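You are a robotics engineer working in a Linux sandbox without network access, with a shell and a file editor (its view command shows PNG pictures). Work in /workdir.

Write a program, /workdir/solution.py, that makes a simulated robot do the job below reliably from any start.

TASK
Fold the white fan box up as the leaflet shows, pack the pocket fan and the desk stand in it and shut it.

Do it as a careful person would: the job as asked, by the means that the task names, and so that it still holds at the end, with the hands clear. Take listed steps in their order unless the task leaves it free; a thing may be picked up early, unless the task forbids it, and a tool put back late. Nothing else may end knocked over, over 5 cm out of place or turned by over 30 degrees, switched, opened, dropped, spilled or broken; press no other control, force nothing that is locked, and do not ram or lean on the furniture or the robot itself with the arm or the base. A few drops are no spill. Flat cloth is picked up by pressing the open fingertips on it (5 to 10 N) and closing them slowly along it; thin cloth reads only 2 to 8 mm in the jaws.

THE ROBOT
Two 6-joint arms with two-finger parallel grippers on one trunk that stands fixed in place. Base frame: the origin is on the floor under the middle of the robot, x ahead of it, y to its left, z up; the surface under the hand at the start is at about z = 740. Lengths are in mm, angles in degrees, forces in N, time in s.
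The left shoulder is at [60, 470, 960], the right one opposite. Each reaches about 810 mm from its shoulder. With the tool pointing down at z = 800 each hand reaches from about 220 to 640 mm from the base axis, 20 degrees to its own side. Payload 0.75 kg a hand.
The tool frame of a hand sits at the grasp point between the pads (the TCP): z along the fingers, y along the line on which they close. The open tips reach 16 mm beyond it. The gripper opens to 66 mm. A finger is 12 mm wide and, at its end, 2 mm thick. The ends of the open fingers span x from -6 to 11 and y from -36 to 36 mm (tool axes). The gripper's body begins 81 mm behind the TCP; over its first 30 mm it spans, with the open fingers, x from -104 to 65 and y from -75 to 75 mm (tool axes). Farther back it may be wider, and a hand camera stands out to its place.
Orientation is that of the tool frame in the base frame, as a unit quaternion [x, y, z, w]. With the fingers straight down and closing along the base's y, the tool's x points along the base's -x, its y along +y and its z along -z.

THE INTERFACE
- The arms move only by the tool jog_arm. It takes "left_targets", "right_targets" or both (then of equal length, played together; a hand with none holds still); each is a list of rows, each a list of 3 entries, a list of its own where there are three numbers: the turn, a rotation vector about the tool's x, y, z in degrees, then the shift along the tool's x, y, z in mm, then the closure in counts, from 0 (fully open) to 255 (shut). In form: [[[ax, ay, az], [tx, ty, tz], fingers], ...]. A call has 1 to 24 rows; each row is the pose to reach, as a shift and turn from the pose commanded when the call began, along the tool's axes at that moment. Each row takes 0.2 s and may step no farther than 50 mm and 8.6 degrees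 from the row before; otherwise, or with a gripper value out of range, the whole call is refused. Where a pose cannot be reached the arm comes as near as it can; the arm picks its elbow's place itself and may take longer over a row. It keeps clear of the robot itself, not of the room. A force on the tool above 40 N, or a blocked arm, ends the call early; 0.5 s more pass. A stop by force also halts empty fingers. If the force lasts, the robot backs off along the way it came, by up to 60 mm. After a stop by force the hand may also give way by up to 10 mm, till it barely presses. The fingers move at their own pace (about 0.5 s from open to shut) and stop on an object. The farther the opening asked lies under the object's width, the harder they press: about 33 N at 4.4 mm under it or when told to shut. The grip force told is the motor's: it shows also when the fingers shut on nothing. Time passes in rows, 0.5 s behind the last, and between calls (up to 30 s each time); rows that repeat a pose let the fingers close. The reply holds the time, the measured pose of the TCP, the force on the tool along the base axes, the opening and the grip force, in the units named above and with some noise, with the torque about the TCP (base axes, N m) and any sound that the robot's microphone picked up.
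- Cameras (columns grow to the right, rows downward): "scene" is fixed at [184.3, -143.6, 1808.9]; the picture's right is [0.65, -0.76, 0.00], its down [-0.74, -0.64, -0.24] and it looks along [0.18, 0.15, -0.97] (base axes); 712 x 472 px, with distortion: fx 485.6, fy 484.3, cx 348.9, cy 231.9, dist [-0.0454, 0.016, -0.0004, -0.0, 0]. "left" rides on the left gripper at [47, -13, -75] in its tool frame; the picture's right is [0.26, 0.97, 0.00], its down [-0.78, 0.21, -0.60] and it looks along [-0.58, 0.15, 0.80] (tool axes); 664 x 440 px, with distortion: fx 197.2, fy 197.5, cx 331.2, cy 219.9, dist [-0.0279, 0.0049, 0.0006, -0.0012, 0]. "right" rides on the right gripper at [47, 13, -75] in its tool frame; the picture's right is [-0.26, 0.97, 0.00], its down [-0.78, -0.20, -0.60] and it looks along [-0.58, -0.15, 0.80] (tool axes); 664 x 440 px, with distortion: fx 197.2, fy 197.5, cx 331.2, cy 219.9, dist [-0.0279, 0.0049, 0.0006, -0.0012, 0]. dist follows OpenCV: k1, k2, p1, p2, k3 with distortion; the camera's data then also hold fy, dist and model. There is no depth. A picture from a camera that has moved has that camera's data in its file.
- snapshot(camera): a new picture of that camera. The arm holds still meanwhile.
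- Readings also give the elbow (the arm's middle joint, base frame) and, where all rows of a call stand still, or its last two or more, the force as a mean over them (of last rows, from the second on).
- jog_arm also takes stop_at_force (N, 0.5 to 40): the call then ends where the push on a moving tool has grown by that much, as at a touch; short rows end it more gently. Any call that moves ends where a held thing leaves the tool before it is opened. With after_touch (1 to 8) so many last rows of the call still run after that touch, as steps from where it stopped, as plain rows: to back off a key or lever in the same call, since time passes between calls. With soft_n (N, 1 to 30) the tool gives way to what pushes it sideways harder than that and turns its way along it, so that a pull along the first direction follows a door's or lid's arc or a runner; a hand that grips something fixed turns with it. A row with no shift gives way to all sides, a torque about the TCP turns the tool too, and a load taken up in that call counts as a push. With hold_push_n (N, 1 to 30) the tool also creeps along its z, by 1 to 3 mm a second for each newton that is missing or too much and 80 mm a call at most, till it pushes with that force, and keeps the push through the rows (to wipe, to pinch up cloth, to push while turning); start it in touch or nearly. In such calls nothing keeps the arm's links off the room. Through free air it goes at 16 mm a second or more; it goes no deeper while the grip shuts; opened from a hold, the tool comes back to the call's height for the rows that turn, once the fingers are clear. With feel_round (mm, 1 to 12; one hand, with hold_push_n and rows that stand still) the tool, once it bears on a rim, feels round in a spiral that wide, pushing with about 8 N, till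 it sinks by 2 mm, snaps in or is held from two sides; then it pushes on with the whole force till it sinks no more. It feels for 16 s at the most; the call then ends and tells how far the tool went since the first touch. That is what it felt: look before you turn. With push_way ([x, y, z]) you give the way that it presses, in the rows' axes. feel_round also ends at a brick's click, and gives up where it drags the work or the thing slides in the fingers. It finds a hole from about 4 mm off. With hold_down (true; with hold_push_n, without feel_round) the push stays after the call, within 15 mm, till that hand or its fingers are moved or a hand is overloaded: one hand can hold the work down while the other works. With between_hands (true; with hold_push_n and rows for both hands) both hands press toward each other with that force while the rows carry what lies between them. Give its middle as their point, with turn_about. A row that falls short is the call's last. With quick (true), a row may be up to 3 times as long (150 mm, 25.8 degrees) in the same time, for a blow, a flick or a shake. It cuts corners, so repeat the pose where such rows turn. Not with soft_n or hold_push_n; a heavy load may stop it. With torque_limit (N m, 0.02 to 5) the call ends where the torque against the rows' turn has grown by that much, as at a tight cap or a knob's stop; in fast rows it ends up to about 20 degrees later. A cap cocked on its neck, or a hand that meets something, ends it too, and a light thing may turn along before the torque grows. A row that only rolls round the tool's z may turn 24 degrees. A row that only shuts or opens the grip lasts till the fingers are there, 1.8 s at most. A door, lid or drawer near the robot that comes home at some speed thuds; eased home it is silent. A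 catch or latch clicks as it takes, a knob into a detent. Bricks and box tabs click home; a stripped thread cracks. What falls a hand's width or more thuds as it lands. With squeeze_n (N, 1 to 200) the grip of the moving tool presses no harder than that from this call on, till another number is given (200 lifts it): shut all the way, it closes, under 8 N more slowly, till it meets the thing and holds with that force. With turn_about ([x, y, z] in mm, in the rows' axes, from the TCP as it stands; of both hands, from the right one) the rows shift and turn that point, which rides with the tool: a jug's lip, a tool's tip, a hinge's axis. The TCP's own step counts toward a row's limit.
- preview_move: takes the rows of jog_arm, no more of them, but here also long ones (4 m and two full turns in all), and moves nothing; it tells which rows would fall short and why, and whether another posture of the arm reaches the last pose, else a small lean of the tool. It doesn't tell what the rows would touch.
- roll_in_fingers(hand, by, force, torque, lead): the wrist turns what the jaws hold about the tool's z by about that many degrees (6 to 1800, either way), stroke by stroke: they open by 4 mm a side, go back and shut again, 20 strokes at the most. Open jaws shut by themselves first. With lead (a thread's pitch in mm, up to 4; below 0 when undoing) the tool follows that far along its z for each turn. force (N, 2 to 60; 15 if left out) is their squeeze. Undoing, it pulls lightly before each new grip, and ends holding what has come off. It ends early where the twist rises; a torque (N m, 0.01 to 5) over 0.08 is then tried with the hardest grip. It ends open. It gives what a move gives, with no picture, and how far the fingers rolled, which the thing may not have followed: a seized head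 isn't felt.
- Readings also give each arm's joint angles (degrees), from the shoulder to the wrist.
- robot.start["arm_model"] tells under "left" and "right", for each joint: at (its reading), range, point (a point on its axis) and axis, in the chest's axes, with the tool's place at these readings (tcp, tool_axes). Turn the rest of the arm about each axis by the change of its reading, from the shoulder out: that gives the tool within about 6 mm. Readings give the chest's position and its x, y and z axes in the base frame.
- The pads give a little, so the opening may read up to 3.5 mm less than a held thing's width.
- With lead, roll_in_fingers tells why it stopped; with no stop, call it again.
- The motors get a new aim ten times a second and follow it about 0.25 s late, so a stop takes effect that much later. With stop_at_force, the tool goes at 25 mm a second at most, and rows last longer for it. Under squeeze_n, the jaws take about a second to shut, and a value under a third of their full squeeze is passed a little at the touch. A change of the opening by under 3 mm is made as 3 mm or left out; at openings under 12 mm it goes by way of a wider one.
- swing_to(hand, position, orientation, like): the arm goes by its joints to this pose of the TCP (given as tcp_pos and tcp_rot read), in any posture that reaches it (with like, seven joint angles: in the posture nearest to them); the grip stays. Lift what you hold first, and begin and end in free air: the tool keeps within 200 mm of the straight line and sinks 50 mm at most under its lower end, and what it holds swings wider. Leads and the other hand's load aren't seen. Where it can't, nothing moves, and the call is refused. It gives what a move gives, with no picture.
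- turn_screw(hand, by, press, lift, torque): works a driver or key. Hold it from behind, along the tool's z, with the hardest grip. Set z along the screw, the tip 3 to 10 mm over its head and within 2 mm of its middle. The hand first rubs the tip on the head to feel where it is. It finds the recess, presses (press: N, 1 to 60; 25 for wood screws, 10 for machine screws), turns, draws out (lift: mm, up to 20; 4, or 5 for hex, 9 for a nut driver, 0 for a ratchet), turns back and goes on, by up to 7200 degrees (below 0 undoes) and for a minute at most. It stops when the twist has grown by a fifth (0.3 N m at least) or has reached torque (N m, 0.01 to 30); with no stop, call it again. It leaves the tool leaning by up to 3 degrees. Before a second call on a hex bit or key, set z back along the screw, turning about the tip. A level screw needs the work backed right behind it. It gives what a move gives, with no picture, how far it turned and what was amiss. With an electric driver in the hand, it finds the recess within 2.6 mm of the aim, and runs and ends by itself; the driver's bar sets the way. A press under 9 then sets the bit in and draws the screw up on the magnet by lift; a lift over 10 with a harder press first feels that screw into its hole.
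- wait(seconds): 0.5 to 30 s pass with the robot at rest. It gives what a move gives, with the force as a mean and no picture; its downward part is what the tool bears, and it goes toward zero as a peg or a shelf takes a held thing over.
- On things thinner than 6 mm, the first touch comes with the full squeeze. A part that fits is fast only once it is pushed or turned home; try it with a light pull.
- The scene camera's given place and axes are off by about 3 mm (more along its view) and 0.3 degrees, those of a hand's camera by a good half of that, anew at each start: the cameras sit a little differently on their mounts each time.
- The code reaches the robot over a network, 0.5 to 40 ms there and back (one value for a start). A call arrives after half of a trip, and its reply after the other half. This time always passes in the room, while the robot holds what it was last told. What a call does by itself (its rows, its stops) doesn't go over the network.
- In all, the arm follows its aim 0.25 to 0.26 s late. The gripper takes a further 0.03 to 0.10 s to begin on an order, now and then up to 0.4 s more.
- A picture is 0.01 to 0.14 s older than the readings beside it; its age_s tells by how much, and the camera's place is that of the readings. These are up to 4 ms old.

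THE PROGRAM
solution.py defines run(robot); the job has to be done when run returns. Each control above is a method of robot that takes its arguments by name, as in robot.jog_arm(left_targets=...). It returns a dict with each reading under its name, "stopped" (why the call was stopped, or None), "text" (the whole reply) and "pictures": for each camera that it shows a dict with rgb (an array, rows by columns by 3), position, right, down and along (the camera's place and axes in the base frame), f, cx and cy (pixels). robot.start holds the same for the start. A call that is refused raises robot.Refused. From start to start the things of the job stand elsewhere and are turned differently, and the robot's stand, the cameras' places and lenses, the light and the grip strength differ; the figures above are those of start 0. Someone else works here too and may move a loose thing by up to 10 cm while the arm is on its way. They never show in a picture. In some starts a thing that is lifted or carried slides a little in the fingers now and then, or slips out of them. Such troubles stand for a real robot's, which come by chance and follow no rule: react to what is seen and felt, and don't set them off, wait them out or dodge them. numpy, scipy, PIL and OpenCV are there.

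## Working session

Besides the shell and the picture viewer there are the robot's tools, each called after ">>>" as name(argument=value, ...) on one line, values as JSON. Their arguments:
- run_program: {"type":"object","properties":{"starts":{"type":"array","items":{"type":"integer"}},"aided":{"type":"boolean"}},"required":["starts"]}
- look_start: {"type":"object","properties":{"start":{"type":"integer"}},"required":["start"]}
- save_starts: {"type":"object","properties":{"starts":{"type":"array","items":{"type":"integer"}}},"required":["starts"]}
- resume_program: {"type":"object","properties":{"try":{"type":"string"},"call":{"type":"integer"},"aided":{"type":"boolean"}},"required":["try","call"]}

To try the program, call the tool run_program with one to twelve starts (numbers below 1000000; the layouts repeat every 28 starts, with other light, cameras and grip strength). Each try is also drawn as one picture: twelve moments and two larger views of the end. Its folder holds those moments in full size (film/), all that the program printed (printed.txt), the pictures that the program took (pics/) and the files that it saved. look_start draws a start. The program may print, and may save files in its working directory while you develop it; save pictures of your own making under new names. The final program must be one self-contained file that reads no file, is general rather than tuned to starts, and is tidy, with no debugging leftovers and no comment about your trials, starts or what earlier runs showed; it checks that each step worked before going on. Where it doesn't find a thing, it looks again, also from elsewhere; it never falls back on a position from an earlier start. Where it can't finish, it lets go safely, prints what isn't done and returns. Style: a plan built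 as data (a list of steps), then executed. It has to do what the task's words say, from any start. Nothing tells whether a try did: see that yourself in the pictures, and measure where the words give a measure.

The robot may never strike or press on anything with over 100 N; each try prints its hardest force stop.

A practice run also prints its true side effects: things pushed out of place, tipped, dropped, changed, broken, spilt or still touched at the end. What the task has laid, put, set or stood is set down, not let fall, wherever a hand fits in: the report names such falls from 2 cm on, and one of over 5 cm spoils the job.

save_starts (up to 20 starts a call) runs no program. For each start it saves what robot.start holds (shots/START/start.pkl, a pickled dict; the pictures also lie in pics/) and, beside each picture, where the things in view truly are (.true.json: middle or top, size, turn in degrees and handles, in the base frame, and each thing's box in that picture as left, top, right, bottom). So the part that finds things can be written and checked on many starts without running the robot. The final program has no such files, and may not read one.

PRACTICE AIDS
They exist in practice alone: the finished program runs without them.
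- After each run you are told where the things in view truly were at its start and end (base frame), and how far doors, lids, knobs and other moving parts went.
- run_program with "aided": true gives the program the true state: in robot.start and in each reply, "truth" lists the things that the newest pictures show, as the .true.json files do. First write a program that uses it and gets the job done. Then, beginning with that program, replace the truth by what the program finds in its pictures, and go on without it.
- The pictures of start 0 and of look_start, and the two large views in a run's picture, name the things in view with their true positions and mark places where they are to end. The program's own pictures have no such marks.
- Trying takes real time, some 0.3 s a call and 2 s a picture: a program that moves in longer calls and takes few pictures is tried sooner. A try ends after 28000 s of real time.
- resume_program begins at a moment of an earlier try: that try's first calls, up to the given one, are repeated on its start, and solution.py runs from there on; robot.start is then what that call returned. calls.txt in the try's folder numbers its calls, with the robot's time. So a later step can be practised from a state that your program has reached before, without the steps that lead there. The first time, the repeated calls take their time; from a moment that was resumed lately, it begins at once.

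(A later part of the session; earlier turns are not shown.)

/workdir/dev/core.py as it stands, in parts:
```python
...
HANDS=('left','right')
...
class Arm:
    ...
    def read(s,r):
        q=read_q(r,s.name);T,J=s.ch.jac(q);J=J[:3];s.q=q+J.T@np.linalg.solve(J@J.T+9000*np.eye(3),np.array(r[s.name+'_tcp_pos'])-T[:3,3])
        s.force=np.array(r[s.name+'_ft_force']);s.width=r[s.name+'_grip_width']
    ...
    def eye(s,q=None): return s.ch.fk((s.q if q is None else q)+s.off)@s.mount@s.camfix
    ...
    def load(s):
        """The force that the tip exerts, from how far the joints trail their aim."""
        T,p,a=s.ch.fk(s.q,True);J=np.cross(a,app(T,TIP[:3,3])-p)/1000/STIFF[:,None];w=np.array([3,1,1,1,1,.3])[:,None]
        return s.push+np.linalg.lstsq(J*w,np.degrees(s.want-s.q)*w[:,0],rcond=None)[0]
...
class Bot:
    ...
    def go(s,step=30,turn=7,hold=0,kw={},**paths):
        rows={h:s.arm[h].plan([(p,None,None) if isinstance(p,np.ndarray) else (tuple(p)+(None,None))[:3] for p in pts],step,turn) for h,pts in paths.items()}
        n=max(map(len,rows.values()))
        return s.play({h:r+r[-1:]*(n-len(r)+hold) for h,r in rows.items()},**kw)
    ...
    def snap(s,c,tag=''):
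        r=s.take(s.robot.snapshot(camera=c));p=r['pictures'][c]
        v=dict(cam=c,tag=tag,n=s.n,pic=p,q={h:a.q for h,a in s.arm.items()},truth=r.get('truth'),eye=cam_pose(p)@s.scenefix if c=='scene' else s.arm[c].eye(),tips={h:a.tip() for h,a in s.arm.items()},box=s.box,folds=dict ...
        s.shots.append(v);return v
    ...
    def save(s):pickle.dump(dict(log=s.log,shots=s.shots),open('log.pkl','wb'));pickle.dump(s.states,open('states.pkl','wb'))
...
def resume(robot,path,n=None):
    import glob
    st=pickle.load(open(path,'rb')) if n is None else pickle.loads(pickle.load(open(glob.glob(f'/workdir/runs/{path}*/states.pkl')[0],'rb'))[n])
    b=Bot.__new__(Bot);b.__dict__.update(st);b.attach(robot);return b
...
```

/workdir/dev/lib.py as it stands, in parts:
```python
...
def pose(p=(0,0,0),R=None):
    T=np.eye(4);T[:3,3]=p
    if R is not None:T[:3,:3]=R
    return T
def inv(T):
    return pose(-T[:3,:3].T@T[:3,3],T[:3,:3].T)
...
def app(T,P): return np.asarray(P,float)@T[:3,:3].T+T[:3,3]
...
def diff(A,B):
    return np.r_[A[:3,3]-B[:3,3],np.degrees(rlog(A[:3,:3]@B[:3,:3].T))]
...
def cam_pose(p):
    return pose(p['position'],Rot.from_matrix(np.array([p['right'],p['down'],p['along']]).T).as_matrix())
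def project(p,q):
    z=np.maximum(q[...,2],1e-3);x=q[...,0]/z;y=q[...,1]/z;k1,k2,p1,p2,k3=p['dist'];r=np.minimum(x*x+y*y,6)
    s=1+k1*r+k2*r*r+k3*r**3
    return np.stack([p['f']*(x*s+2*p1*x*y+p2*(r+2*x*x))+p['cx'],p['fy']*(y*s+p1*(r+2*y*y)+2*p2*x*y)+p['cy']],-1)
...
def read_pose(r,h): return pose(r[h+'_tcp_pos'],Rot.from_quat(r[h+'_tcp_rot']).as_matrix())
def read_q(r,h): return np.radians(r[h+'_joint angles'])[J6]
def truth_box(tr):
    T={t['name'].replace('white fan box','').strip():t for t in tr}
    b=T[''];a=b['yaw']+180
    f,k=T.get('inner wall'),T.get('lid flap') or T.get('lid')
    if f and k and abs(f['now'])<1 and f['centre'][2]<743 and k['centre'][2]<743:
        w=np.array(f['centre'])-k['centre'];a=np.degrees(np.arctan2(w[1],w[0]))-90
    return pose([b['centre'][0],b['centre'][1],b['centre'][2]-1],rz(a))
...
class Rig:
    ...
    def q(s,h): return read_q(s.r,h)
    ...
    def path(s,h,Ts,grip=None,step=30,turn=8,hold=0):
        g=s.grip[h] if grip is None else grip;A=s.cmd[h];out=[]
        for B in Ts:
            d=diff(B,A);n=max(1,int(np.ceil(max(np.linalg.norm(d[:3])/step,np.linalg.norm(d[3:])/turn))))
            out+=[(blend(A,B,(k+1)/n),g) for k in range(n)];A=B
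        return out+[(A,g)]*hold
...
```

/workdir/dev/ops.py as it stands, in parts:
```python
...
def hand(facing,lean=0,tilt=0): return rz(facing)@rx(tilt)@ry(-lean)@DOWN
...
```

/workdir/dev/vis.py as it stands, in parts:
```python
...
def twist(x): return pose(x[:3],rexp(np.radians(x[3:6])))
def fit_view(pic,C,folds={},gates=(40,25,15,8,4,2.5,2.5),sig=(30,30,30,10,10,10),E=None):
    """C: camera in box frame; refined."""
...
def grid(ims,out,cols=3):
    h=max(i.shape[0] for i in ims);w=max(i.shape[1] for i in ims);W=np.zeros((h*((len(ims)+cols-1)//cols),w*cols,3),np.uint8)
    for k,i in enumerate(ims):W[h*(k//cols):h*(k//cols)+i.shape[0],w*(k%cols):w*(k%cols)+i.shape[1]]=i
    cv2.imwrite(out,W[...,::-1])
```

View /tmp/m.png

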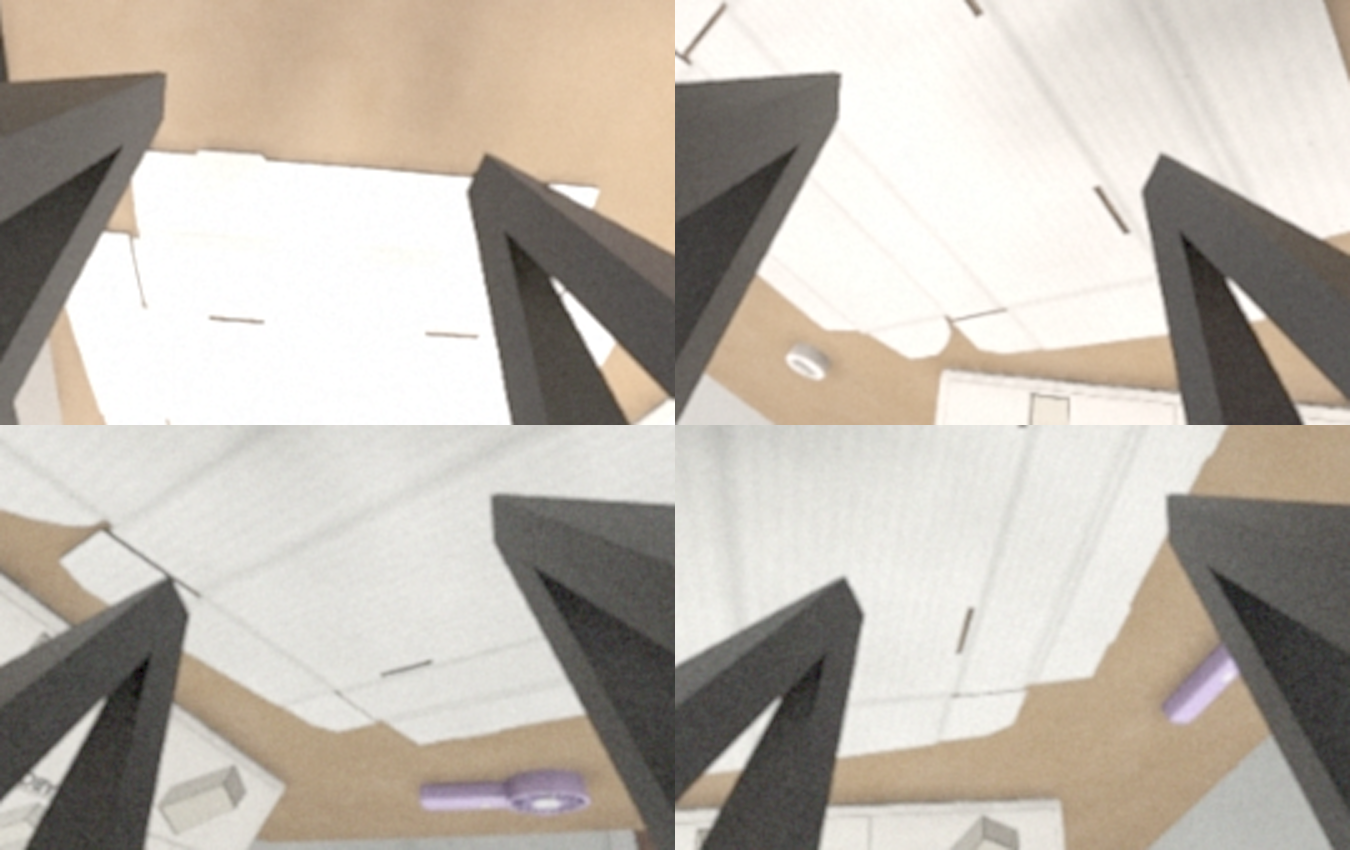

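```bash
cd /workdir; cat > dev/fing.py <<'E'
import sys; sys.path.insert(0,'/workdir/dev')
from vis import *
from scipy.ndimage import map_coordinates as mc
from scipy.optimize import least_squares
def outline(g,w):
    # g: 4 points of one finger (x, y beyond half opening, z)
    P,D=[],[]
    for sg in(1,-1):
        G=(g+[0,w/2,0])*[1,sg,1]
        for k,n in((0,12),(1,5),(2,12)):
            for t in np.linspace(.22 if k==1 else .06,.78 if k==1 else .94,n):P.append(G[k]+(G[k+1]-G[k])*t);D.append((G[k+1]-G[k])*sg)
    return np.array(P),np.array(D)
G0=np.array([[11,11,-10],[6,2,16.5],[-6,0,16.5],[-12,2.5,-10.]])
def measure(pic,grey,mount,g,w,reach):
    P,D=outline(g,w);I=inv(mount);px=project(pic,app(I,P));t=project(pic,app(I,P+.01*D))-px;t/=np.linalg.norm(t,axis=1)[:,None]
    n=np.c_[-t[:,1],t[:,0]];s=np.arange(-reach,reach+.01,.25);q=px[:,None]+s[None,:,None]*n[:,None]
    v=mc(grey,[q[...,1],q[...,0]],order=3);d=np.gradient(v,axis=1);k=d[:,2:-2].argmax(1)+2;i=np.arange(len(k));a,b,c=d[i,k-2],d[i,k],d[i,k+2]
    e=s[k]+.5*.5*(a-c)/np.minimum(a-2*b+c,-1e-6)
    return px+e[:,None]*n,n,b>1.2
def fit(pic,grey,mount,g,w):
    x=np.zeros(3)
    for reach in(9,4,2.5):
        e,n,ok=measure(pic,grey,pose(x)@mount,g,w,reach);P=outline(g,w)[0]
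        f=least_squares(lambda x:np.r_[(((project(pic,app(inv(pose(x)@mount),P))-e)*n).sum(1))[ok]/.3,x/2],x,loss='cauchy');x=f.x
    return x,e,n,ok,f.fun[:-3]*.3
if __name__=='__main__':
    data=[]
    for s in range(40):
        st=pickle.load(open(f'shots/{s}/start.pkl','rb'))
        for h in('left','right'):
            p=st['pictures'][h];data.append((p,cv2.GaussianBlur(p['rgb'].astype(np.float32).mean(2),(0,0),.7),inv(read_pose(st,h))@cam_pose(p),st[h+'_grip_width'],h))
    g=G0.copy()
    for it in range(3):
        F=[fit(p,gr,m,g,66) for p,gr,m,w,h in data];X=np.array([f[0] for f in F]);good=[i for i,f in enumerate(F) if f[3].sum()>45]
        print(len(good),'mean',X[good].mean(0).round(2),'sd',X[good].std(0).round(2),'L',X[[i for i in good if i%2==0]].mean(0).round(2).tolist(),'R',X[[i for i in good if i%2]].mean(0).round(2).tolist(),'res',np.median([np.median(np.abs(F[i][4])) for i in good]))
        mu=X[good].mean(0)
        def res(y):
            P=outline(g+y.reshape(4,3),66)[0]
            return np.concatenate([(((project(data[i][0],app(inv(pose(X[i]-mu)@data[i][2]),P))-F[i][1])*F[i][2]).sum(1))[F[i][3]]/.3 for i in good]+[(g+y.reshape(4,3)-G0).ravel()/1.])
        g=g+least_squares(res,np.zeros(12),loss='soft_l1').x.reshape(4,3);print(g.round(2).tolist())
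    T=np.array([(pose(X[i])@data[i][2])[:3,3] for i in good if i%2==0]);print('true left mount sd',T.mean(0),T.std(0))
E
ulimit -v 2500000; export OMP_NUM_THREADS=1; timeout 500 python3 dev/fing.py
```

```text
76 mean [-2.3  0.2 -0.6] sd [1.6 1.5 1.8] L [-2.36, 0.32, -1.23] R [-2.23, 0.03, -0.01] res 0.6499288251312176
[[11.71, 10.49, -2.18], [8.21, 0.5, 17.01], [-1.28, -0.07, 14.64], [21.49, -10.22, 132.84]]
2 mean [ 0.7 -0.5  0.1] sd [0.7 1.5 0.4] L [-0.0, -2.02, -0.28] R [1.37, 0.94, 0.58] res 0.161018992823223
[[12.78, 11.82, -8.91], [6.92, 1.5, 17.89], [-2.02, -1.33, 12.51], [-6.27, 2.89, -9.86]]
77 mean [-0.5  0.2 -0.5] sd [1.8 1.6 1.8] L [-0.65, 0.37, -1.02] R [-0.4, -0.01, 0.05] res 0.1953183917868404
[[11.86, 10.6, -3.08], [8.2, 0.6, 17.09], [-1.54, -0.15, 14.98], [-23.63, 16.49, -75.98]]
true left mount sd [ 46.6 -12.3 -76.7] [1.2 1.1 1.4]
```

```bash
cd /workdir; python3 - <<'E'
s=open('dev/fing.py').read()
s=s.replace("G0=np.array([[11,11,-10],[6,2,16.5],[-6,0,16.5],[-12,2.5,-10.]])","G0=np.array([[12.8,12.5,-10],[8.2,.6,17],[-1.5,-.1,15],[-7.5,4.4,-10.]])")
s=s.replace("(g+y.reshape(4,3)-G0).ravel()/1.])","(g+y.reshape(4,3)-G0).ravel()/np.array([1,1,.001,1,1,1,1,1,1,1,1,.001])])").replace("range(3):\n        F","range(4):\n        F")
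open('dev/fing.py','w').write(s)
E
ulimit -v 2500000; export OMP_NUM_THREADS=1; timeout 500 python3 dev/fing.py
```

```text
77 mean [-0.2  0.2 -0.2] sd [1.7 1.5 1.8] L [-0.39, 0.23, -0.75] R [-0.11, 0.09, 0.28] res 0.4541857263406244
[[13.41, 12.9, -10.0], [8.12, 0.61, 17.12], [-1.94, -0.1, 15.1], [-8.9, 2.69, -10.0]]
79 mean [ 0.   0.2 -0.4] sd [1.8 1.6 1.7] L [-0.05, 0.36, -0.86] R [0.06, 0.01, 0.01] res 0.19493475916384423
[[13.37, 13.57, -10.0], [8.32, 0.55, 17.01], [-1.43, 0.03, 15.66], [-10.74, 2.7, -10.0]]
79 mean [ 0.   0.2 -0.1] sd [1.8 1.5 1.7] L [-0.02, 0.34, -0.52] R [0.07, 0.03, 0.39] res 0.10071601569561489
[[13.32, 13.76, -10.0], [8.35, 0.55, 16.93], [-1.49, 0.08, 15.73], [-10.81, 2.65, -10.0]]
79 mean [ 0.   0.2 -0. ] sd [1.8 1.5 1.7] L [-0.04, 0.33, -0.47] R [0.04, 0.03, 0.45] res 0.09171710712434536
[[13.31, 13.78, -10.0], [8.34, 0.56, 16.96], [-1.5, 0.09, 15.75], [-10.84, 2.67, -10.0]]
true left mount sd [ 47.2 -12.3 -76.2] [1.2 1.1 1.3]
```

```bash
cd /workdir; sed -i 's/^G0=.*/G0=np.array([[13.3,13.8,-10],[8.35,.55,16.95],[-1.5,.1,15.75],[-10.85,2.65,-10.]])/' dev/fing.py; cat > dev/cal2.py <<'E'
import sys; sys.path.insert(0,'/workdir/dev')
from core import *
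import fing,glob
def load(run):
    d='/workdir/runs/'+run;L=pickle.load(open(d+'/log.pkl','rb'));S=pickle.load(open(d+'/states.pkl','rb'));return L,S
out={}
for run in('079_start22','079_start3','079_start5','079_start16'):
    L,S=load(run);st=pickle.loads(S[29]);V=[v for v in L['shots'] if v['n']<29]
    tr={}
    for v in V:
        for t in v['truth']:tr[t['name']]=t
    B=truth_box(list(tr.values()));o=dict(B=B,views=[],arm=st['arm'],fix={},log=L['log'])
    for h in HANDS:
        W=[v for v in V if v['cam']==h];a=st['arm'][h];grey=cv2.GaussianBlur(np.mean([v['pic']['rgb'].mean(2) for v in W],0).astype(np.float32),(0,0),.7)
        x,e,n,ok,r=fing.fit(W[0]['pic'],grey,a.mount,fing.G0,66);o['fix'][h]=x
        print(run,h,'finger',x,ok.sum(),np.median(abs(r)).round(2),'old',(a.mount@a.camfix)[:3,3]-a.mount[:3,3])
    for v in V:
        C,n,rms,H=fit_view(v['pic'],inv(st['box'])@v['eye']);o['views'].append((v['cam'],v['q'].get(v['cam']),C,H,cam_pose(v['pic']),[l for l in L['log'] if l['n']==v['n']][0]))
    out[run]=o
pickle.dump(out,open('/tmp/cal.pkl','wb'))
E
ulimit -v 2500000; export OMP_NUM_THREADS=1; timeout 500 python3 dev/cal2.py
```

```text
079_start22 left finger [0.6 1.  0.5] 58 0.1 old [0. 0. 0.]
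079_start22 right finger [-2.6 -3.1  4.3] 58 0.14 old [0. 0. 0.]
079_start3 left finger [-1.4  1.2 -0.6] 58 0.08 old [0. 0. 0.]
079_start3 right finger [1.2 1.7 2.1] 58 0.08 old [0. 0. 0.]
079_start5 left finger [ 0.4  1.4 -1.1] 58 0.08 old [0. 0. 0.]
079_start5 right finger [ 2.2  0.8 -1.5] 58 0.08 old [0. 0. 0.]
079_start16 left finger [ 1.7  1.4 -0.5] 58 0.06 old [0. 0. 0.]
079_start16 right finger [-0.7 -2.2  0. ] 58 0.09 old [0. 0. 0.]
```

```bash
cd /workdir; cat > dev/cal3.py <<'E'
import sys; sys.path.insert(0,'/workdir/dev')
from core import *
np.set_printoptions(precision=1)
D=pickle.load(open('/tmp/cal.pkl','rb'))
def grav(ch,q):
    T,p,a=ch.fk(q,True)
    def torque(x,f,j):t=(a*np.cross(x-p,f)).sum(1)/1000;t[j+1:]=0;return t
    return sum(torque(x,[0,0,-9.81*m],j) for m,x,j in((.8,(p[1]+p[2])/2,1),(.75,.4*p[2]+.6*p[3],2),(.4,(p[3]+p[4])/2,3),(.1,(p[4]+p[5])/2,4),(.8,app(T,[-15,0,-95]),5)))
for run,o in D.items():
    for h in HANDS:
        a=o['arm'][h];V=[v for v in o['views'] if v[0]==h];M=pose(o['fix'][h])@a.mount;print(run,h)
        for name,sig in(('off',np.r_[[3]*6,[1e-4]*6,[1e-4]*3,[1e-4]*3]),('flex',np.r_[[3]*6,[.5]*6,[1e-4]*3,[1e-4]*3]),('base',np.r_[[3]*6,[1e-4]*6,[3]*3,[1e-4]*3]),('tool',np.r_[[3]*6,[1e-4]*6,[1e-4]*3,[3]*3])):
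            def hand_(x,q):return pose(x[12:15])@a.ch.fk(q+np.radians(x[:6]+x[6:12]*grav(a.ch,q)))@pose(x[15:18])
            def E(x):return np.array([diff(hand_(x,q)@M,o['B']@C) for _,q,C,H,_,_ in V])
            def res(x):
                r=[x/sig]
                for _,q,C,H,_,_ in V:
                    cov=np.linalg.inv(H)*.5**2+np.diag([.3,.3,.3,.08,.08,.08])**2;r.append(np.linalg.cholesky(np.linalg.inv(cov)).T@diff(inv(o['B']@C)@hand_(x,q)@M,np.eye(4)))
                return np.concatenate(r)
            f=least_squares(res,np.zeros(18),x_scale=sig);x=f.x
            zs=[]
            for l in o['log']:
                if l[h]['push'][2]<-5 and l['n'] in(31,32,41,44,54,57):
                    T=hand_(x,l[h]['q']);zs.append(min(app(T,[[8.35,0,16.95],[-1.5,0,15.75]])[:,2])-740)
            print('  ',name,'chi %.1f'%(f.fun[18:]**2).sum(),'rms',np.sqrt((E(x)**2).mean(0)).round(2).tolist(),x[:6],x[6:][sig[6:]>.01].round(2).tolist(),'z',np.array(zs))
E
ulimit -v 2500000; export OMP_NUM_THREADS=1; timeout 500 python3 dev/cal3.py
```

```text
079_start22 left
   off chi 231.0 rms [1.01, 1.13, 0.9, 0.27, 0.21, 0.19] [-1.2  0.2 -0.7  2.5  1.8 -2.5] [] z [1.6 1.4 1.1]
   flex chi 217.9 rms [0.93, 1.18, 0.71, 0.25, 0.23, 0.19] [-1.2  0.9 -1.3  2.5  1.8 -2.5] [-0.0, -0.08, 0.13, 0.12, 0.06, 0.25] z [2.9 1.5 3.5]
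   base chi 62.6 rms [0.54, 0.69, 0.65, 0.18, 0.08, 0.13] [-0.3 -0.6 -0.2  2.4  2.  -1.5] [7.02, 3.08, -4.05] z [2.4 1.1 2.6]
   tool chi 200.1 rms [0.93, 0.95, 0.95, 0.25, 0.18, 0.18] [-1.1  0.2 -0.9  2.5  2.  -2.3] [1.24, 0.33, 0.82] z [1.8 1.3 1.1]
079_start22 right
   off chi 48.7 rms [0.54, 0.77, 0.27, 0.11, 0.14, 0.11] [ 0.1 -0.2  0.6  1.  -1.6 -0.6] [] z [1.8 2.  2.1]
   flex chi 41.8 rms [0.53, 0.77, 0.36, 0.09, 0.12, 0.12] [ 0.1  0.   0.9  1.  -1.7 -0.6] [0.0, -0.03, -0.08, -0.4, 0.23, 0.0] z [1.6 1.4 2.3]
   base chi 17.2 rms [0.33, 0.53, 0.3, 0.08, 0.09, 0.06] [-0.2 -0.4  0.1  1.  -0.9 -0.8] [-3.44, 1.19, -3.17] z [1.3 1.1 2. ]
   tool chi 39.9 rms [0.57, 0.5, 0.37, 0.11, 0.14, 0.11] [ 0.2 -0.4  0.8  1.  -1.6 -0.5] [-0.6, -0.49, 0.88] z [1.8 1.8 2.4]
079_start3 left
   off chi 99.2 rms [1.0, 1.11, 0.69, 0.19, 0.23, 0.17] [ 0.6 -0.8  1.2  0.3 -2.7 -0.3] [] z [2.2 2.4 2.  1.8]
   flex chi 78.9 rms [0.95, 0.86, 0.57, 0.17, 0.22, 0.17] [ 0.6 -0.9  2.6  0.2 -2.8 -0.2] [0.0, 0.02, -0.33, -0.54, 0.46, 0.19] z [1.  1.  1.8 1.7]
   base chi 43.1 rms [0.83, 1.0, 0.67, 0.15, 0.13, 0.11] [ 0.1 -0.8  0.6  0.3 -2.  -0.6] [-4.55, -0.91, -3.45] z [1.4 1.3 2.3 2.1]
   tool chi 80.5 rms [1.05, 0.95, 0.67, 0.19, 0.22, 0.16] [ 0.6 -1.1  1.4  0.3 -2.5 -0.3] [-0.32, 0.24, 2.06] z [2.  2.  2.6 2.4]
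079_start3 right
   off chi 57.1 rms [1.01, 1.0, 0.76, 0.21, 0.2, 0.23] [ 1.5  0.1  0.2 -3.  -1.2  2.1] [] z [1.8 1.7 2.1 2.2]
   flex chi 40.3 rms [1.05, 0.9, 0.45, 0.23, 0.17, 0.22] [ 1.5  0.6  0.4 -3.  -1.2  2.1] [0.0, -0.06, -0.07, -0.31, 0.04, 0.12] z [0.8 1.3 3.2 3.3]
   base chi 37.6 rms [1.28, 0.87, 0.6, 0.18, 0.16, 0.22] [ 1.2 -0.3  0.5 -3.  -1.1  1.9] [-0.46, 2.76, -1.37] z [1.8 2.  2.9 2.9]
   tool chi 51.3 rms [1.0, 1.02, 0.7, 0.21, 0.19, 0.22] [ 1.4  0.1  0.2 -3.  -1.2  2.1] [-0.45, 0.32, 0.15] z [1.8 1.7 2.4 2.4]
079_start5 left
   off chi 237.3 rms [1.26, 0.96, 0.59, 0.21, 0.24, 0.13] [-1.7 -0.2 -0.2  4.1  1.4 -2.3] [] z [2.1 2.2 1.1]
   flex chi 212.9 rms [1.08, 1.07, 0.36, 0.22, 0.2, 0.14] [-1.7  0.6 -1.2  4.1  1.3 -2.4] [0.0, -0.1, 0.23, 0.37, 0.38, -0.08] z [3.2 2.8 3.8]
   base chi 65.8 rms [0.5, 0.71, 0.4, 0.08, 0.12, 0.08] [-0.8 -0.5 -0.1  4.   1.5 -1.4] [5.8, 4.15, -2.51] z [2.1 1.9 1.8]
   tool chi 180.0 rms [1.41, 0.67, 0.71, 0.18, 0.2, 0.13] [-1.5 -0.3 -0.4  4.   1.6 -2.1] [1.47, 1.06, 1.1] z [2.1 2.  1.2]
079_start5 right
   off chi 49.5 rms [0.88, 0.49, 0.62, 0.14, 0.12, 0.05] [ 0.3  0.4 -0.2 -1.1 -0.   0.7] [] z [0.6 1.3 1.3]
   flex chi 46.6 rms [0.88, 0.46, 0.57, 0.14, 0.12, 0.06] [ 0.3  0.7 -0.5 -1.1 -0.   0.7] [0.0, -0.04, 0.07, 0.09, 0.04, -0.16] z [0.8 1.3 1.9]
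   base chi 44.2 rms [0.7, 0.53, 0.55, 0.13, 0.12, 0.06] [ 0.3  0.   0.3 -1.1 -0.2  0.7] [1.04, 1.67, -0.06] z [1.1 1.6 1.8]
   tool chi 40.8 rms [0.87, 0.32, 0.52, 0.13, 0.12, 0.06] [ 0.4  0.4 -0.1 -1.1 -0.2  0.7] [-0.37, -0.52, -0.62] z [0.8 1.5 1.4]
079_start16 left
   off chi 97.0 rms [0.57, 1.08, 1.05, 0.19, 0.16, 0.05] [-0.7  0.4 -0.2  0.7  0.7 -2.7] [] z [ 0.7  0.3 -1.3]
   flex chi 84.0 rms [0.57, 1.02, 0.92, 0.17, 0.16, 0.04] [-0.6  0.3  0.8  0.7  0.6 -2.7] [0.0, 0.01, -0.23, -0.25, 0.58, -0.17] z [ 0.2 -0.8 -1.5]
   base chi 79.9 rms [0.49, 0.89, 0.85, 0.22, 0.12, 0.07] [-0.4 -0.2  0.5  0.7  0.6 -2.4] [3.56, -0.7, -1.17] z [ 1.2  0.4 -0.6]
   tool chi 86.9 rms [0.61, 0.8, 1.0, 0.19, 0.16, 0.05] [-0.7  0.2 -0.3  0.7  0.9 -2.6] [0.51, -0.03, 1.33] z [ 0.7 -0.1 -1.1]
079_start16 right
   off chi 151.5 rms [1.1, 1.06, 0.86, 0.25, 0.21, 0.2] [-1.  -0.9  0.9  4.4 -1.4 -2. ] [] z [4.7 2.9 2.3]
   flex chi 140.4 rms [0.99, 1.06, 0.95, 0.27, 0.23, 0.19] [-1.  -0.7  1.2  4.4 -1.5 -2.1] [0.0, -0.03, -0.09, 0.28, 0.54, 0.17] z [4.5 2.8 3. ]
   base chi 69.8 rms [1.24, 0.63, 0.85, 0.14, 0.18, 0.12] [-0.9 -0.8  0.   4.2 -0.7 -1.7] [-1.88, -3.44, -3.55] z [3.4 1.7 2. ]
   tool chi 99.1 rms [0.98, 0.74, 0.74, 0.19, 0.19, 0.17] [-0.9 -1.2  0.9  4.3 -1.2 -1.8] [1.2, -1.18, 1.68] z [4.7 2.9 2.7]
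```

```bash
cd /workdir; cat > dev/cal4.py <<'E'
import sys; sys.path.insert(0,'/workdir/dev')
from core import *
D=pickle.load(open('/tmp/cal.pkl','rb'))
def grav(ch,q):
    T,p,a=ch.fk(q,True)
    def torque(x,f,j):t=(a*np.cross(x-p,f)).sum(1)/1000;t[j+1:]=0;return t
    return sum(torque(x,[0,0,-9.81*m],j) for m,x,j in((.8,(p[1]+p[2])/2,1),(.75,.4*p[2]+.6*p[3],2),(.4,(p[3]+p[4])/2,3),(.1,(p[4]+p[5])/2,4),(.8,app(T,[-15,0,-95]),5)))
for run,o in D.items():
    for h in HANDS:
        a=o['arm'][h];d=np.array([diff(a.ch.fk(read_q(l['r'],h)),read_pose(l['r'],h)) for l in o['log'] if h+'_tcp_pos' in l['r']]);d2=np.array([diff(l[h]['cmd']*0+a.ch.fk(l[h]['q']),read_pose(l['r'],h)) for l in o['log'] if h+'_tcp_pos' in l['r']])
        print(run,h,'chain err',d.mean(0),d.std(0),'corr',d2.mean(0),d2.std(0))
for run,o in D.items():
    for name,sg in(('off',np.r_[[2]*6,[1e-4]*6,[1e-4]*6]),('flex',np.r_[[2]*6,[.5]*6,[1e-4]*6]),('z',np.r_[[2]*6,[1e-4]*6,1e-4,1e-4,3,[1e-4]*3]),('base',np.r_[[2]*6,[1e-4]*6,[3]*3,[.5]*3])):
        sig=np.r_[10,10,2,sg,sg]
        def hand_(x,h,q,R):
            x=x[3:].reshape(2,-1)[int(h=='right')];ch=o['arm'][h].ch;S=pose(ch.pt[1])
            return S@twist(x[12:18])@inv(S)@ch.fk(q+np.radians(x[:6]+x[6:12]*grav(ch,q)))@inv(ch.fk(q))@R
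        V=[v for v in o['views'] if v[0]!='scene']
        Bx=lambda x:o['B']@pose([x[0],x[1],0],rz(x[2]))
        def eye(x,v):h=v[0];M=o['arm'][h].mount;return hand_(x,h,v[1],v[4]@inv(M))@pose(o['fix'][h])@M
        Ws=[np.linalg.cholesky(np.linalg.inv(np.linalg.inv(v[3])*.5**2+np.diag([.3,.3,.3,.08,.08,.08])**2)).T for v in V]
        f=least_squares(lambda x:np.concatenate([x/sig]+[W@diff(inv(Bx(x)@v[2])@eye(x,v),np.eye(4)) for v,W in zip(V,Ws)]),np.zeros(39),x_scale=sig,max_nfev=6);x=f.x
        E=np.array([diff(eye(x,v),Bx(x)@v[2]) for v in V]);zs=[]
        for h in HANDS:
            for l in o['log']:
                if l[h]['push'][2]<-5 and l['n'] in(31,32,41,44,54,57):zs.append(min(app(hand_(x,h,l[h]['q'],read_pose(l['r'],h)),[[8.35,0,16.95],[-1.5,0,15.75]])[:,2])-740)
        print(run[4:],name,'chi %.0f'%(f.fun[39:]**2).sum(),np.sqrt((E**2).mean(0)).round(2).tolist(),'box',x[:3],x[3:].reshape(2,-1)[:,6:][:,sg[6:]>.01].round(2).tolist(),'z',np.array(zs))
E
ulimit -v 2500000; export OMP_NUM_THREADS=1; timeout 500 python3 dev/cal4.py
```

```text
079_start22 left chain err [ 0.1 -0.2  0.1 -0.  -0.  -0. ] [0.3 0.3 0.3 0.1 0.1 0.1] corr [ 0. -0. -0.  0.  0.  0.] [0.  0.  0.  0.  0.1 0.1]
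079_start22 right chain err [ 0.  -0.   0.2  0.  -0.  -0. ] [0.3 0.3 0.3 0.1 0.1 0. ] corr [-0. -0.  0. -0.  0. -0.] [0.  0.  0.  0.  0.1 0. ]
079_start3 left chain err [ 0. -0. -0. -0.  0. -0.] [0.3 0.3 0.2 0.1 0.1 0.1] corr [ 0. -0. -0. -0.  0. -0.] [0.  0.  0.  0.1 0.1 0.1]
079_start3 right chain err [ 0.1 -0.   0.2  0.  -0.  -0. ] [0.2 0.2 0.3 0.1 0.1 0.1] corr [-0. -0.  0.  0.  0. -0.] [0.  0.  0.  0.  0.1 0.1]
079_start5 left chain err [ 0.  0. -0.  0. -0.  0.] [0.2 0.2 0.3 0.1 0.  0.1] corr [ 0. -0. -0.  0.  0.  0.] [0.  0.  0.  0.1 0.  0.1]
079_start5 right chain err [-0.   0.1  0.1  0.  -0.  -0. ] [0.3 0.2 0.3 0.1 0.1 0.1] corr [-0.  0. -0.  0. -0. -0.] [0.  0.  0.  0.1 0.  0.1]
079_start16 left chain err [-0. -0. -0. -0. -0. -0.] [0.3 0.3 0.3 0.  0.1 0.1] corr [ 0. -0.  0. -0. -0. -0.] [0.  0.  0.  0.  0.1 0.1]
079_start16 right chain err [-0.1  0.   0.  -0.   0.   0. ] [0.2 0.2 0.3 0.  0.1 0.1] corr [-0. -0.  0. -0.  0.  0.] [0.  0.  0.  0.  0.1 0.1]
start22 off chi 139 [0.42, 0.56, 0.59, 0.22, 0.08, 0.12] box [-2.9  1.   0.5] [[], []] z [3.  2.4 2.6 2.1 2.2 2.2]
start22 flex chi 127 [0.44, 0.6, 0.51, 0.21, 0.09, 0.12] box [-2.8  1.   0.5] [[0.0, -0.04, -0.05, -0.35, 0.34, 0.27], [-0.0, 0.02, -0.1, 0.23, -0.02, 0.02]] z [3.4 2.  4.  1.8 1.9 1.8]
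start22 z chi 111 [0.46, 0.58, 0.51, 0.2, 0.07, 0.08] box [-3.5  1.7  0.6] [[-4.52], [-2.48]] z [3.5 1.8 4.  1.8 1.6 2.3]
start22 base chi 89 [0.38, 0.61, 0.48, 0.2, 0.07, 0.08] box [-0.5  1.   0.3] [[0.24, 1.03, -1.6, -0.15, 0.65, 0.05], [-0.22, -1.13, -1.97, 0.0, -0.07, 0.01]] z [0.9 0.9 0.6 1.6 1.3 1.7]
start3 off chi 171 [1.17, 1.27, 0.92, 0.17, 0.07, 0.18] box [ 5.4 -2.2 -0. ] [[], []] z [ 0.9  1.1  0.1 -0.1  1.7  1.5  2.   2. ]
start3 flex chi 122 [1.13, 1.12, 0.59, 0.18, 0.1, 0.18] box [ 5.4 -1.6  0. ] [[0.0, 0.02, -0.27, 0.44, 0.36, -0.04], [-0.0, -0.14, 0.21, -0.2, 0.47, 0.1]] z [ 0.   0.1 -0.4 -0.5  1.2  2.   4.7  4.8]
start3 z chi 167 [1.17, 1.27, 0.89, 0.18, 0.08, 0.19] box [ 5.2 -2.1 -0. ] [[-1.65], [-1.14]] z [0.7 0.8 0.5 0.3 1.3 1.4 2.1 2.2]
start3 base chi 153 [1.26, 1.26, 0.79, 0.18, 0.08, 0.19] box [ 5.4 -3.1 -0.2] [[-0.26, -0.89, -1.04, -0.36, 0.23, -0.01], [-0.19, 1.23, -1.72, -0.29, 0.15, 0.05]] z [ 0.4  0.1 -1.1 -1.3  1.6  1.7  2.6  2.7]
start5 off chi 157 [0.63, 0.84, 0.31, 0.12, 0.12, 0.1] box [-3.7 -2.2  0.4] [[], []] z [2.7 2.7 1.7 2.1 2.5 2.9]
start5 flex chi 141 [0.59, 0.79, 0.29, 0.12, 0.1, 0.1] box [-3.9 -2.5  0.4] [[0.0, 0.01, -0.14, -0.2, 0.47, 0.02], [-0.0, -0.02, 0.16, -0.17, 0.21, -0.09]] z [2.2 2.1 1.7 2.7 3.2 3.6]
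start5 z chi 147 [0.66, 0.81, 0.33, 0.11, 0.11, 0.09] box [-3.8 -1.7  0.4] [[-2.57], [-0.99]] z [2.7 2.4 2.5 1.9 2.3 2.9]
start5 base chi 117 [0.57, 0.74, 0.44, 0.1, 0.09, 0.09] box [-0.3 -2.   0.2] [[0.2, 1.43, 0.52, -0.28, 0.55, 0.07], [-0.15, -1.26, 0.48, -0.2, 0.32, 0.02]] z [ 0.8  1.4 -0.9  1.4  2.1  2.6]
start16 off chi 210 [1.15, 0.54, 0.84, 0.17, 0.17, 0.14] box [0.6 6.  0.2] [[], []] z [2.4 1.6 0.5 3.9 2.2 1.5]
start16 flex chi 167 [1.07, 0.58, 0.82, 0.14, 0.18, 0.13] box [0.4 6.8 0.3] [[0.0, -0.01, -0.04, -0.64, 0.7, 0.02], [-0.0, 0.0, -0.29, 0.41, 0.57, 0.06]] z [2.7 1.4 1.1 2.8 1.2 1.1]
start16 z chi 178 [1.1, 0.53, 0.85, 0.16, 0.16, 0.09] box [0.3 5.1 0.2] [[-2.3], [-4.16]] z [2.3 0.9 0.6 3.9 2.2 2.7]
start16 base chi 132 [0.98, 0.53, 0.75, 0.15, 0.17, 0.1] box [2.8 5.8 0.5] [[0.24, 0.87, -1.79, 0.44, 0.03, 0.05], [-0.41, -1.42, 0.09, 0.6, 0.43, -0.03]] z [2.1 1.4 1.3 0.8 2.1 2.7]
```

```bash
cd /workdir
cat > solution.py <<'E'
import sys; sys.path.insert(0,'/workdir/dev')
from ops import *
def run(robot):
    b=resume(robot,'036',188)
    try: exp(b)
    finally: b.save()
def exp(b):
    for v,z,lean,u in((95,130,38,0),(110,170,25,0)):
        b.go(**{h:[b.box@pose([u*SIGN[h],SIGN[h]*v,z],hand(-90*SIGN[h],lean))] for h in HANDS})
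        for h in HANDS:b.snap(h)
    b.snap('scene')
E
```

```text
(no output)
```

>>> resume_program(try="036_start21", call=188, aided=true)

```text
start 21: the program ran to its end; ended at 325 s after 7 calls; force stops 0; side effects: none; picture: runs/080_start21/film.png
truly, at the start (base frame, mm): white fan box middle [393.0, 94.0, 741.0], turned -178.0 degrees; pocket fan middle [329.0, 394.0, 751.0], turned 43.0 degrees; white fan box inside top [393.0, 93.0, 743.0], turned -178.0 degrees; desk stand middle [471.0, -259.0, 748.0], turned -125.0 degrees; white fan box inner wall middle [388.0, 244.0, 741.0], turned to -0.0 degrees (shut 90.0, open 0.0); white fan box wall top middle [389.0, 215.0, 741.0], turned to -0.0 degrees (shut 90.0, open 0.0); white fan box front wall middle [390.0, 185.0, 741.0], turned to -0.0 degrees (shut 90.0, open 0.0); white fan box left front ear middle [543.0, 189.0, 741.0], turned to -0.0 degrees (shut 90.0, open 0.0); white fan box right back ear middle [243.0, -1.0, 741.0], turned to 0.0 degrees (shut 90.0, open 0.0); white fan box right lid wing middle [258.0, -90.0, 741.0], turned to 0.0 degrees (shut 90.0, open 0.0); white fan box back wall middle [396.0, 4.0, 741.0], turned to -0.0 degrees (shut 90.0, open 0.0); white fan box right side middle [240.0, 89.0, 741.0], turned to 0.0 degrees (shut 90.0, open 0.0); white fan box lid middle [399.0, -82.0, 741.0], turned to -0.0 degrees (shut 90.0, open 0.0); white fan box left side middle [546.0, 99.0, 741.0], turned to 0.0 degrees (shut 90.0, open 0.0); white fan box lid flap middle [402.0, -163.0, 741.0], turned to -0.0 degrees (shut 90.0, open 0.0); white fan box right front ear middle [237.0, 179.0, 741.0], turned to -0.0 degrees (shut 90.0, open 0.0)
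truly, at the end (base frame, mm): white fan box middle [396.0, 14.0, 742.0], turned 174.0 degrees; pocket fan middle [329.0, 394.0, 751.0], turned 43.0 degrees; white fan box inside top [396.0, 12.0, 743.0], turned 174.0 degrees; desk stand middle [511.0, -281.0, 748.0], turned -124.0 degrees; white fan box wall top middle [409.0, 134.0, 742.0], turned to -0.0 degrees (shut 90.0, open 0.0); white fan box front wall middle [406.0, 104.0, 742.0], turned to 0.0 degrees (shut 90.0, open 0.0); white fan box inner wall middle [413.0, 163.0, 742.0], turned to 0.0 degrees (shut 90.0, open 0.0); white fan box back wall middle [386.0, -76.0, 742.0], turned to -0.0 degrees (shut 90.0, open 0.0); white fan box right front ear middle [301.0, 88.0, 773.0], turned to 86.2 degrees (shut 90.0, open 0.0); white fan box right back ear middle [287.0, -36.0, 773.0], turned to 87.2 degrees (shut 90.0, open 0.0); white fan box left front ear middle [501.0, 66.0, 770.0], turned to 85.4 degrees (shut 90.0, open 0.0); white fan box left back ear middle [487.0, -60.0, 770.0], turned to 85.2 degrees (shut 90.0, open 0.0); white fan box lid middle [376.0, -161.0, 741.0], turned to 0.0 degrees (shut 90.0, open 0.0); white fan box right side middle [265.0, 29.0, 768.0], turned to 79.6 degrees (shut 90.0, open 0.0); white fan box lid flap middle [367.0, -242.0, 741.0], turned to -0.0 degrees (shut 90.0, open 0.0); white fan box left side middle [523.0, 0.0, 768.0], turned to 86.8 degrees (shut 90.0, open 0.0)
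truly, parts that move: white fan box inner wall turns from 90 (shut) to 0 (open) degrees: -0 at the start, -0 to -0 on the way, 0 at the end; white fan box wall top turns from 90 (shut) to 0 (open) degrees: -0 at the start, -0 to -0 on the way, -0 at the end; white fan box front wall turns from 90 (shut) to 0 (open) degrees: -0 at the start, -0 to -0 on the way, 0 at the end; white fan box left front ear turns from 90 (shut) to 0 (open) degrees: -0 at the start, -62.9 to 149 on the way, 85.4 at the end; white fan box right back ear turns from 90 (shut) to 0 (open) degrees: 0 at the start, -29.1 to 151.3 on the way, 87.2 at the end; white fan box right lid wing turns from 90 (shut) to 0 (open) degrees: 0 at the start, 0 to 0 on the way, 0 at the end; white fan box back wall turns from 90 (shut) to 0 (open) degrees: -0 at the start, -0 to -0 on the way, -0 at the end; white fan box right side turns from 90 (shut) to 0 (open) degrees: 0 at the start, 0 to 147.1 on the way, 79.6 at the end
```

```bash
cd /workdir; dev/o; ulimit -v 2500000; python3 - <<'E'
import sys; sys.path.insert(0,'dev')
from vis import *
import glob
L=pickle.load(open(glob.glob('runs/080*')[0]+'/log.pkl','rb'))
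grid([v['pic']['rgb'] for v in L['shots'][:4]],'/tmp/m.png',2)
E
```

```text
runs/080_start21
```

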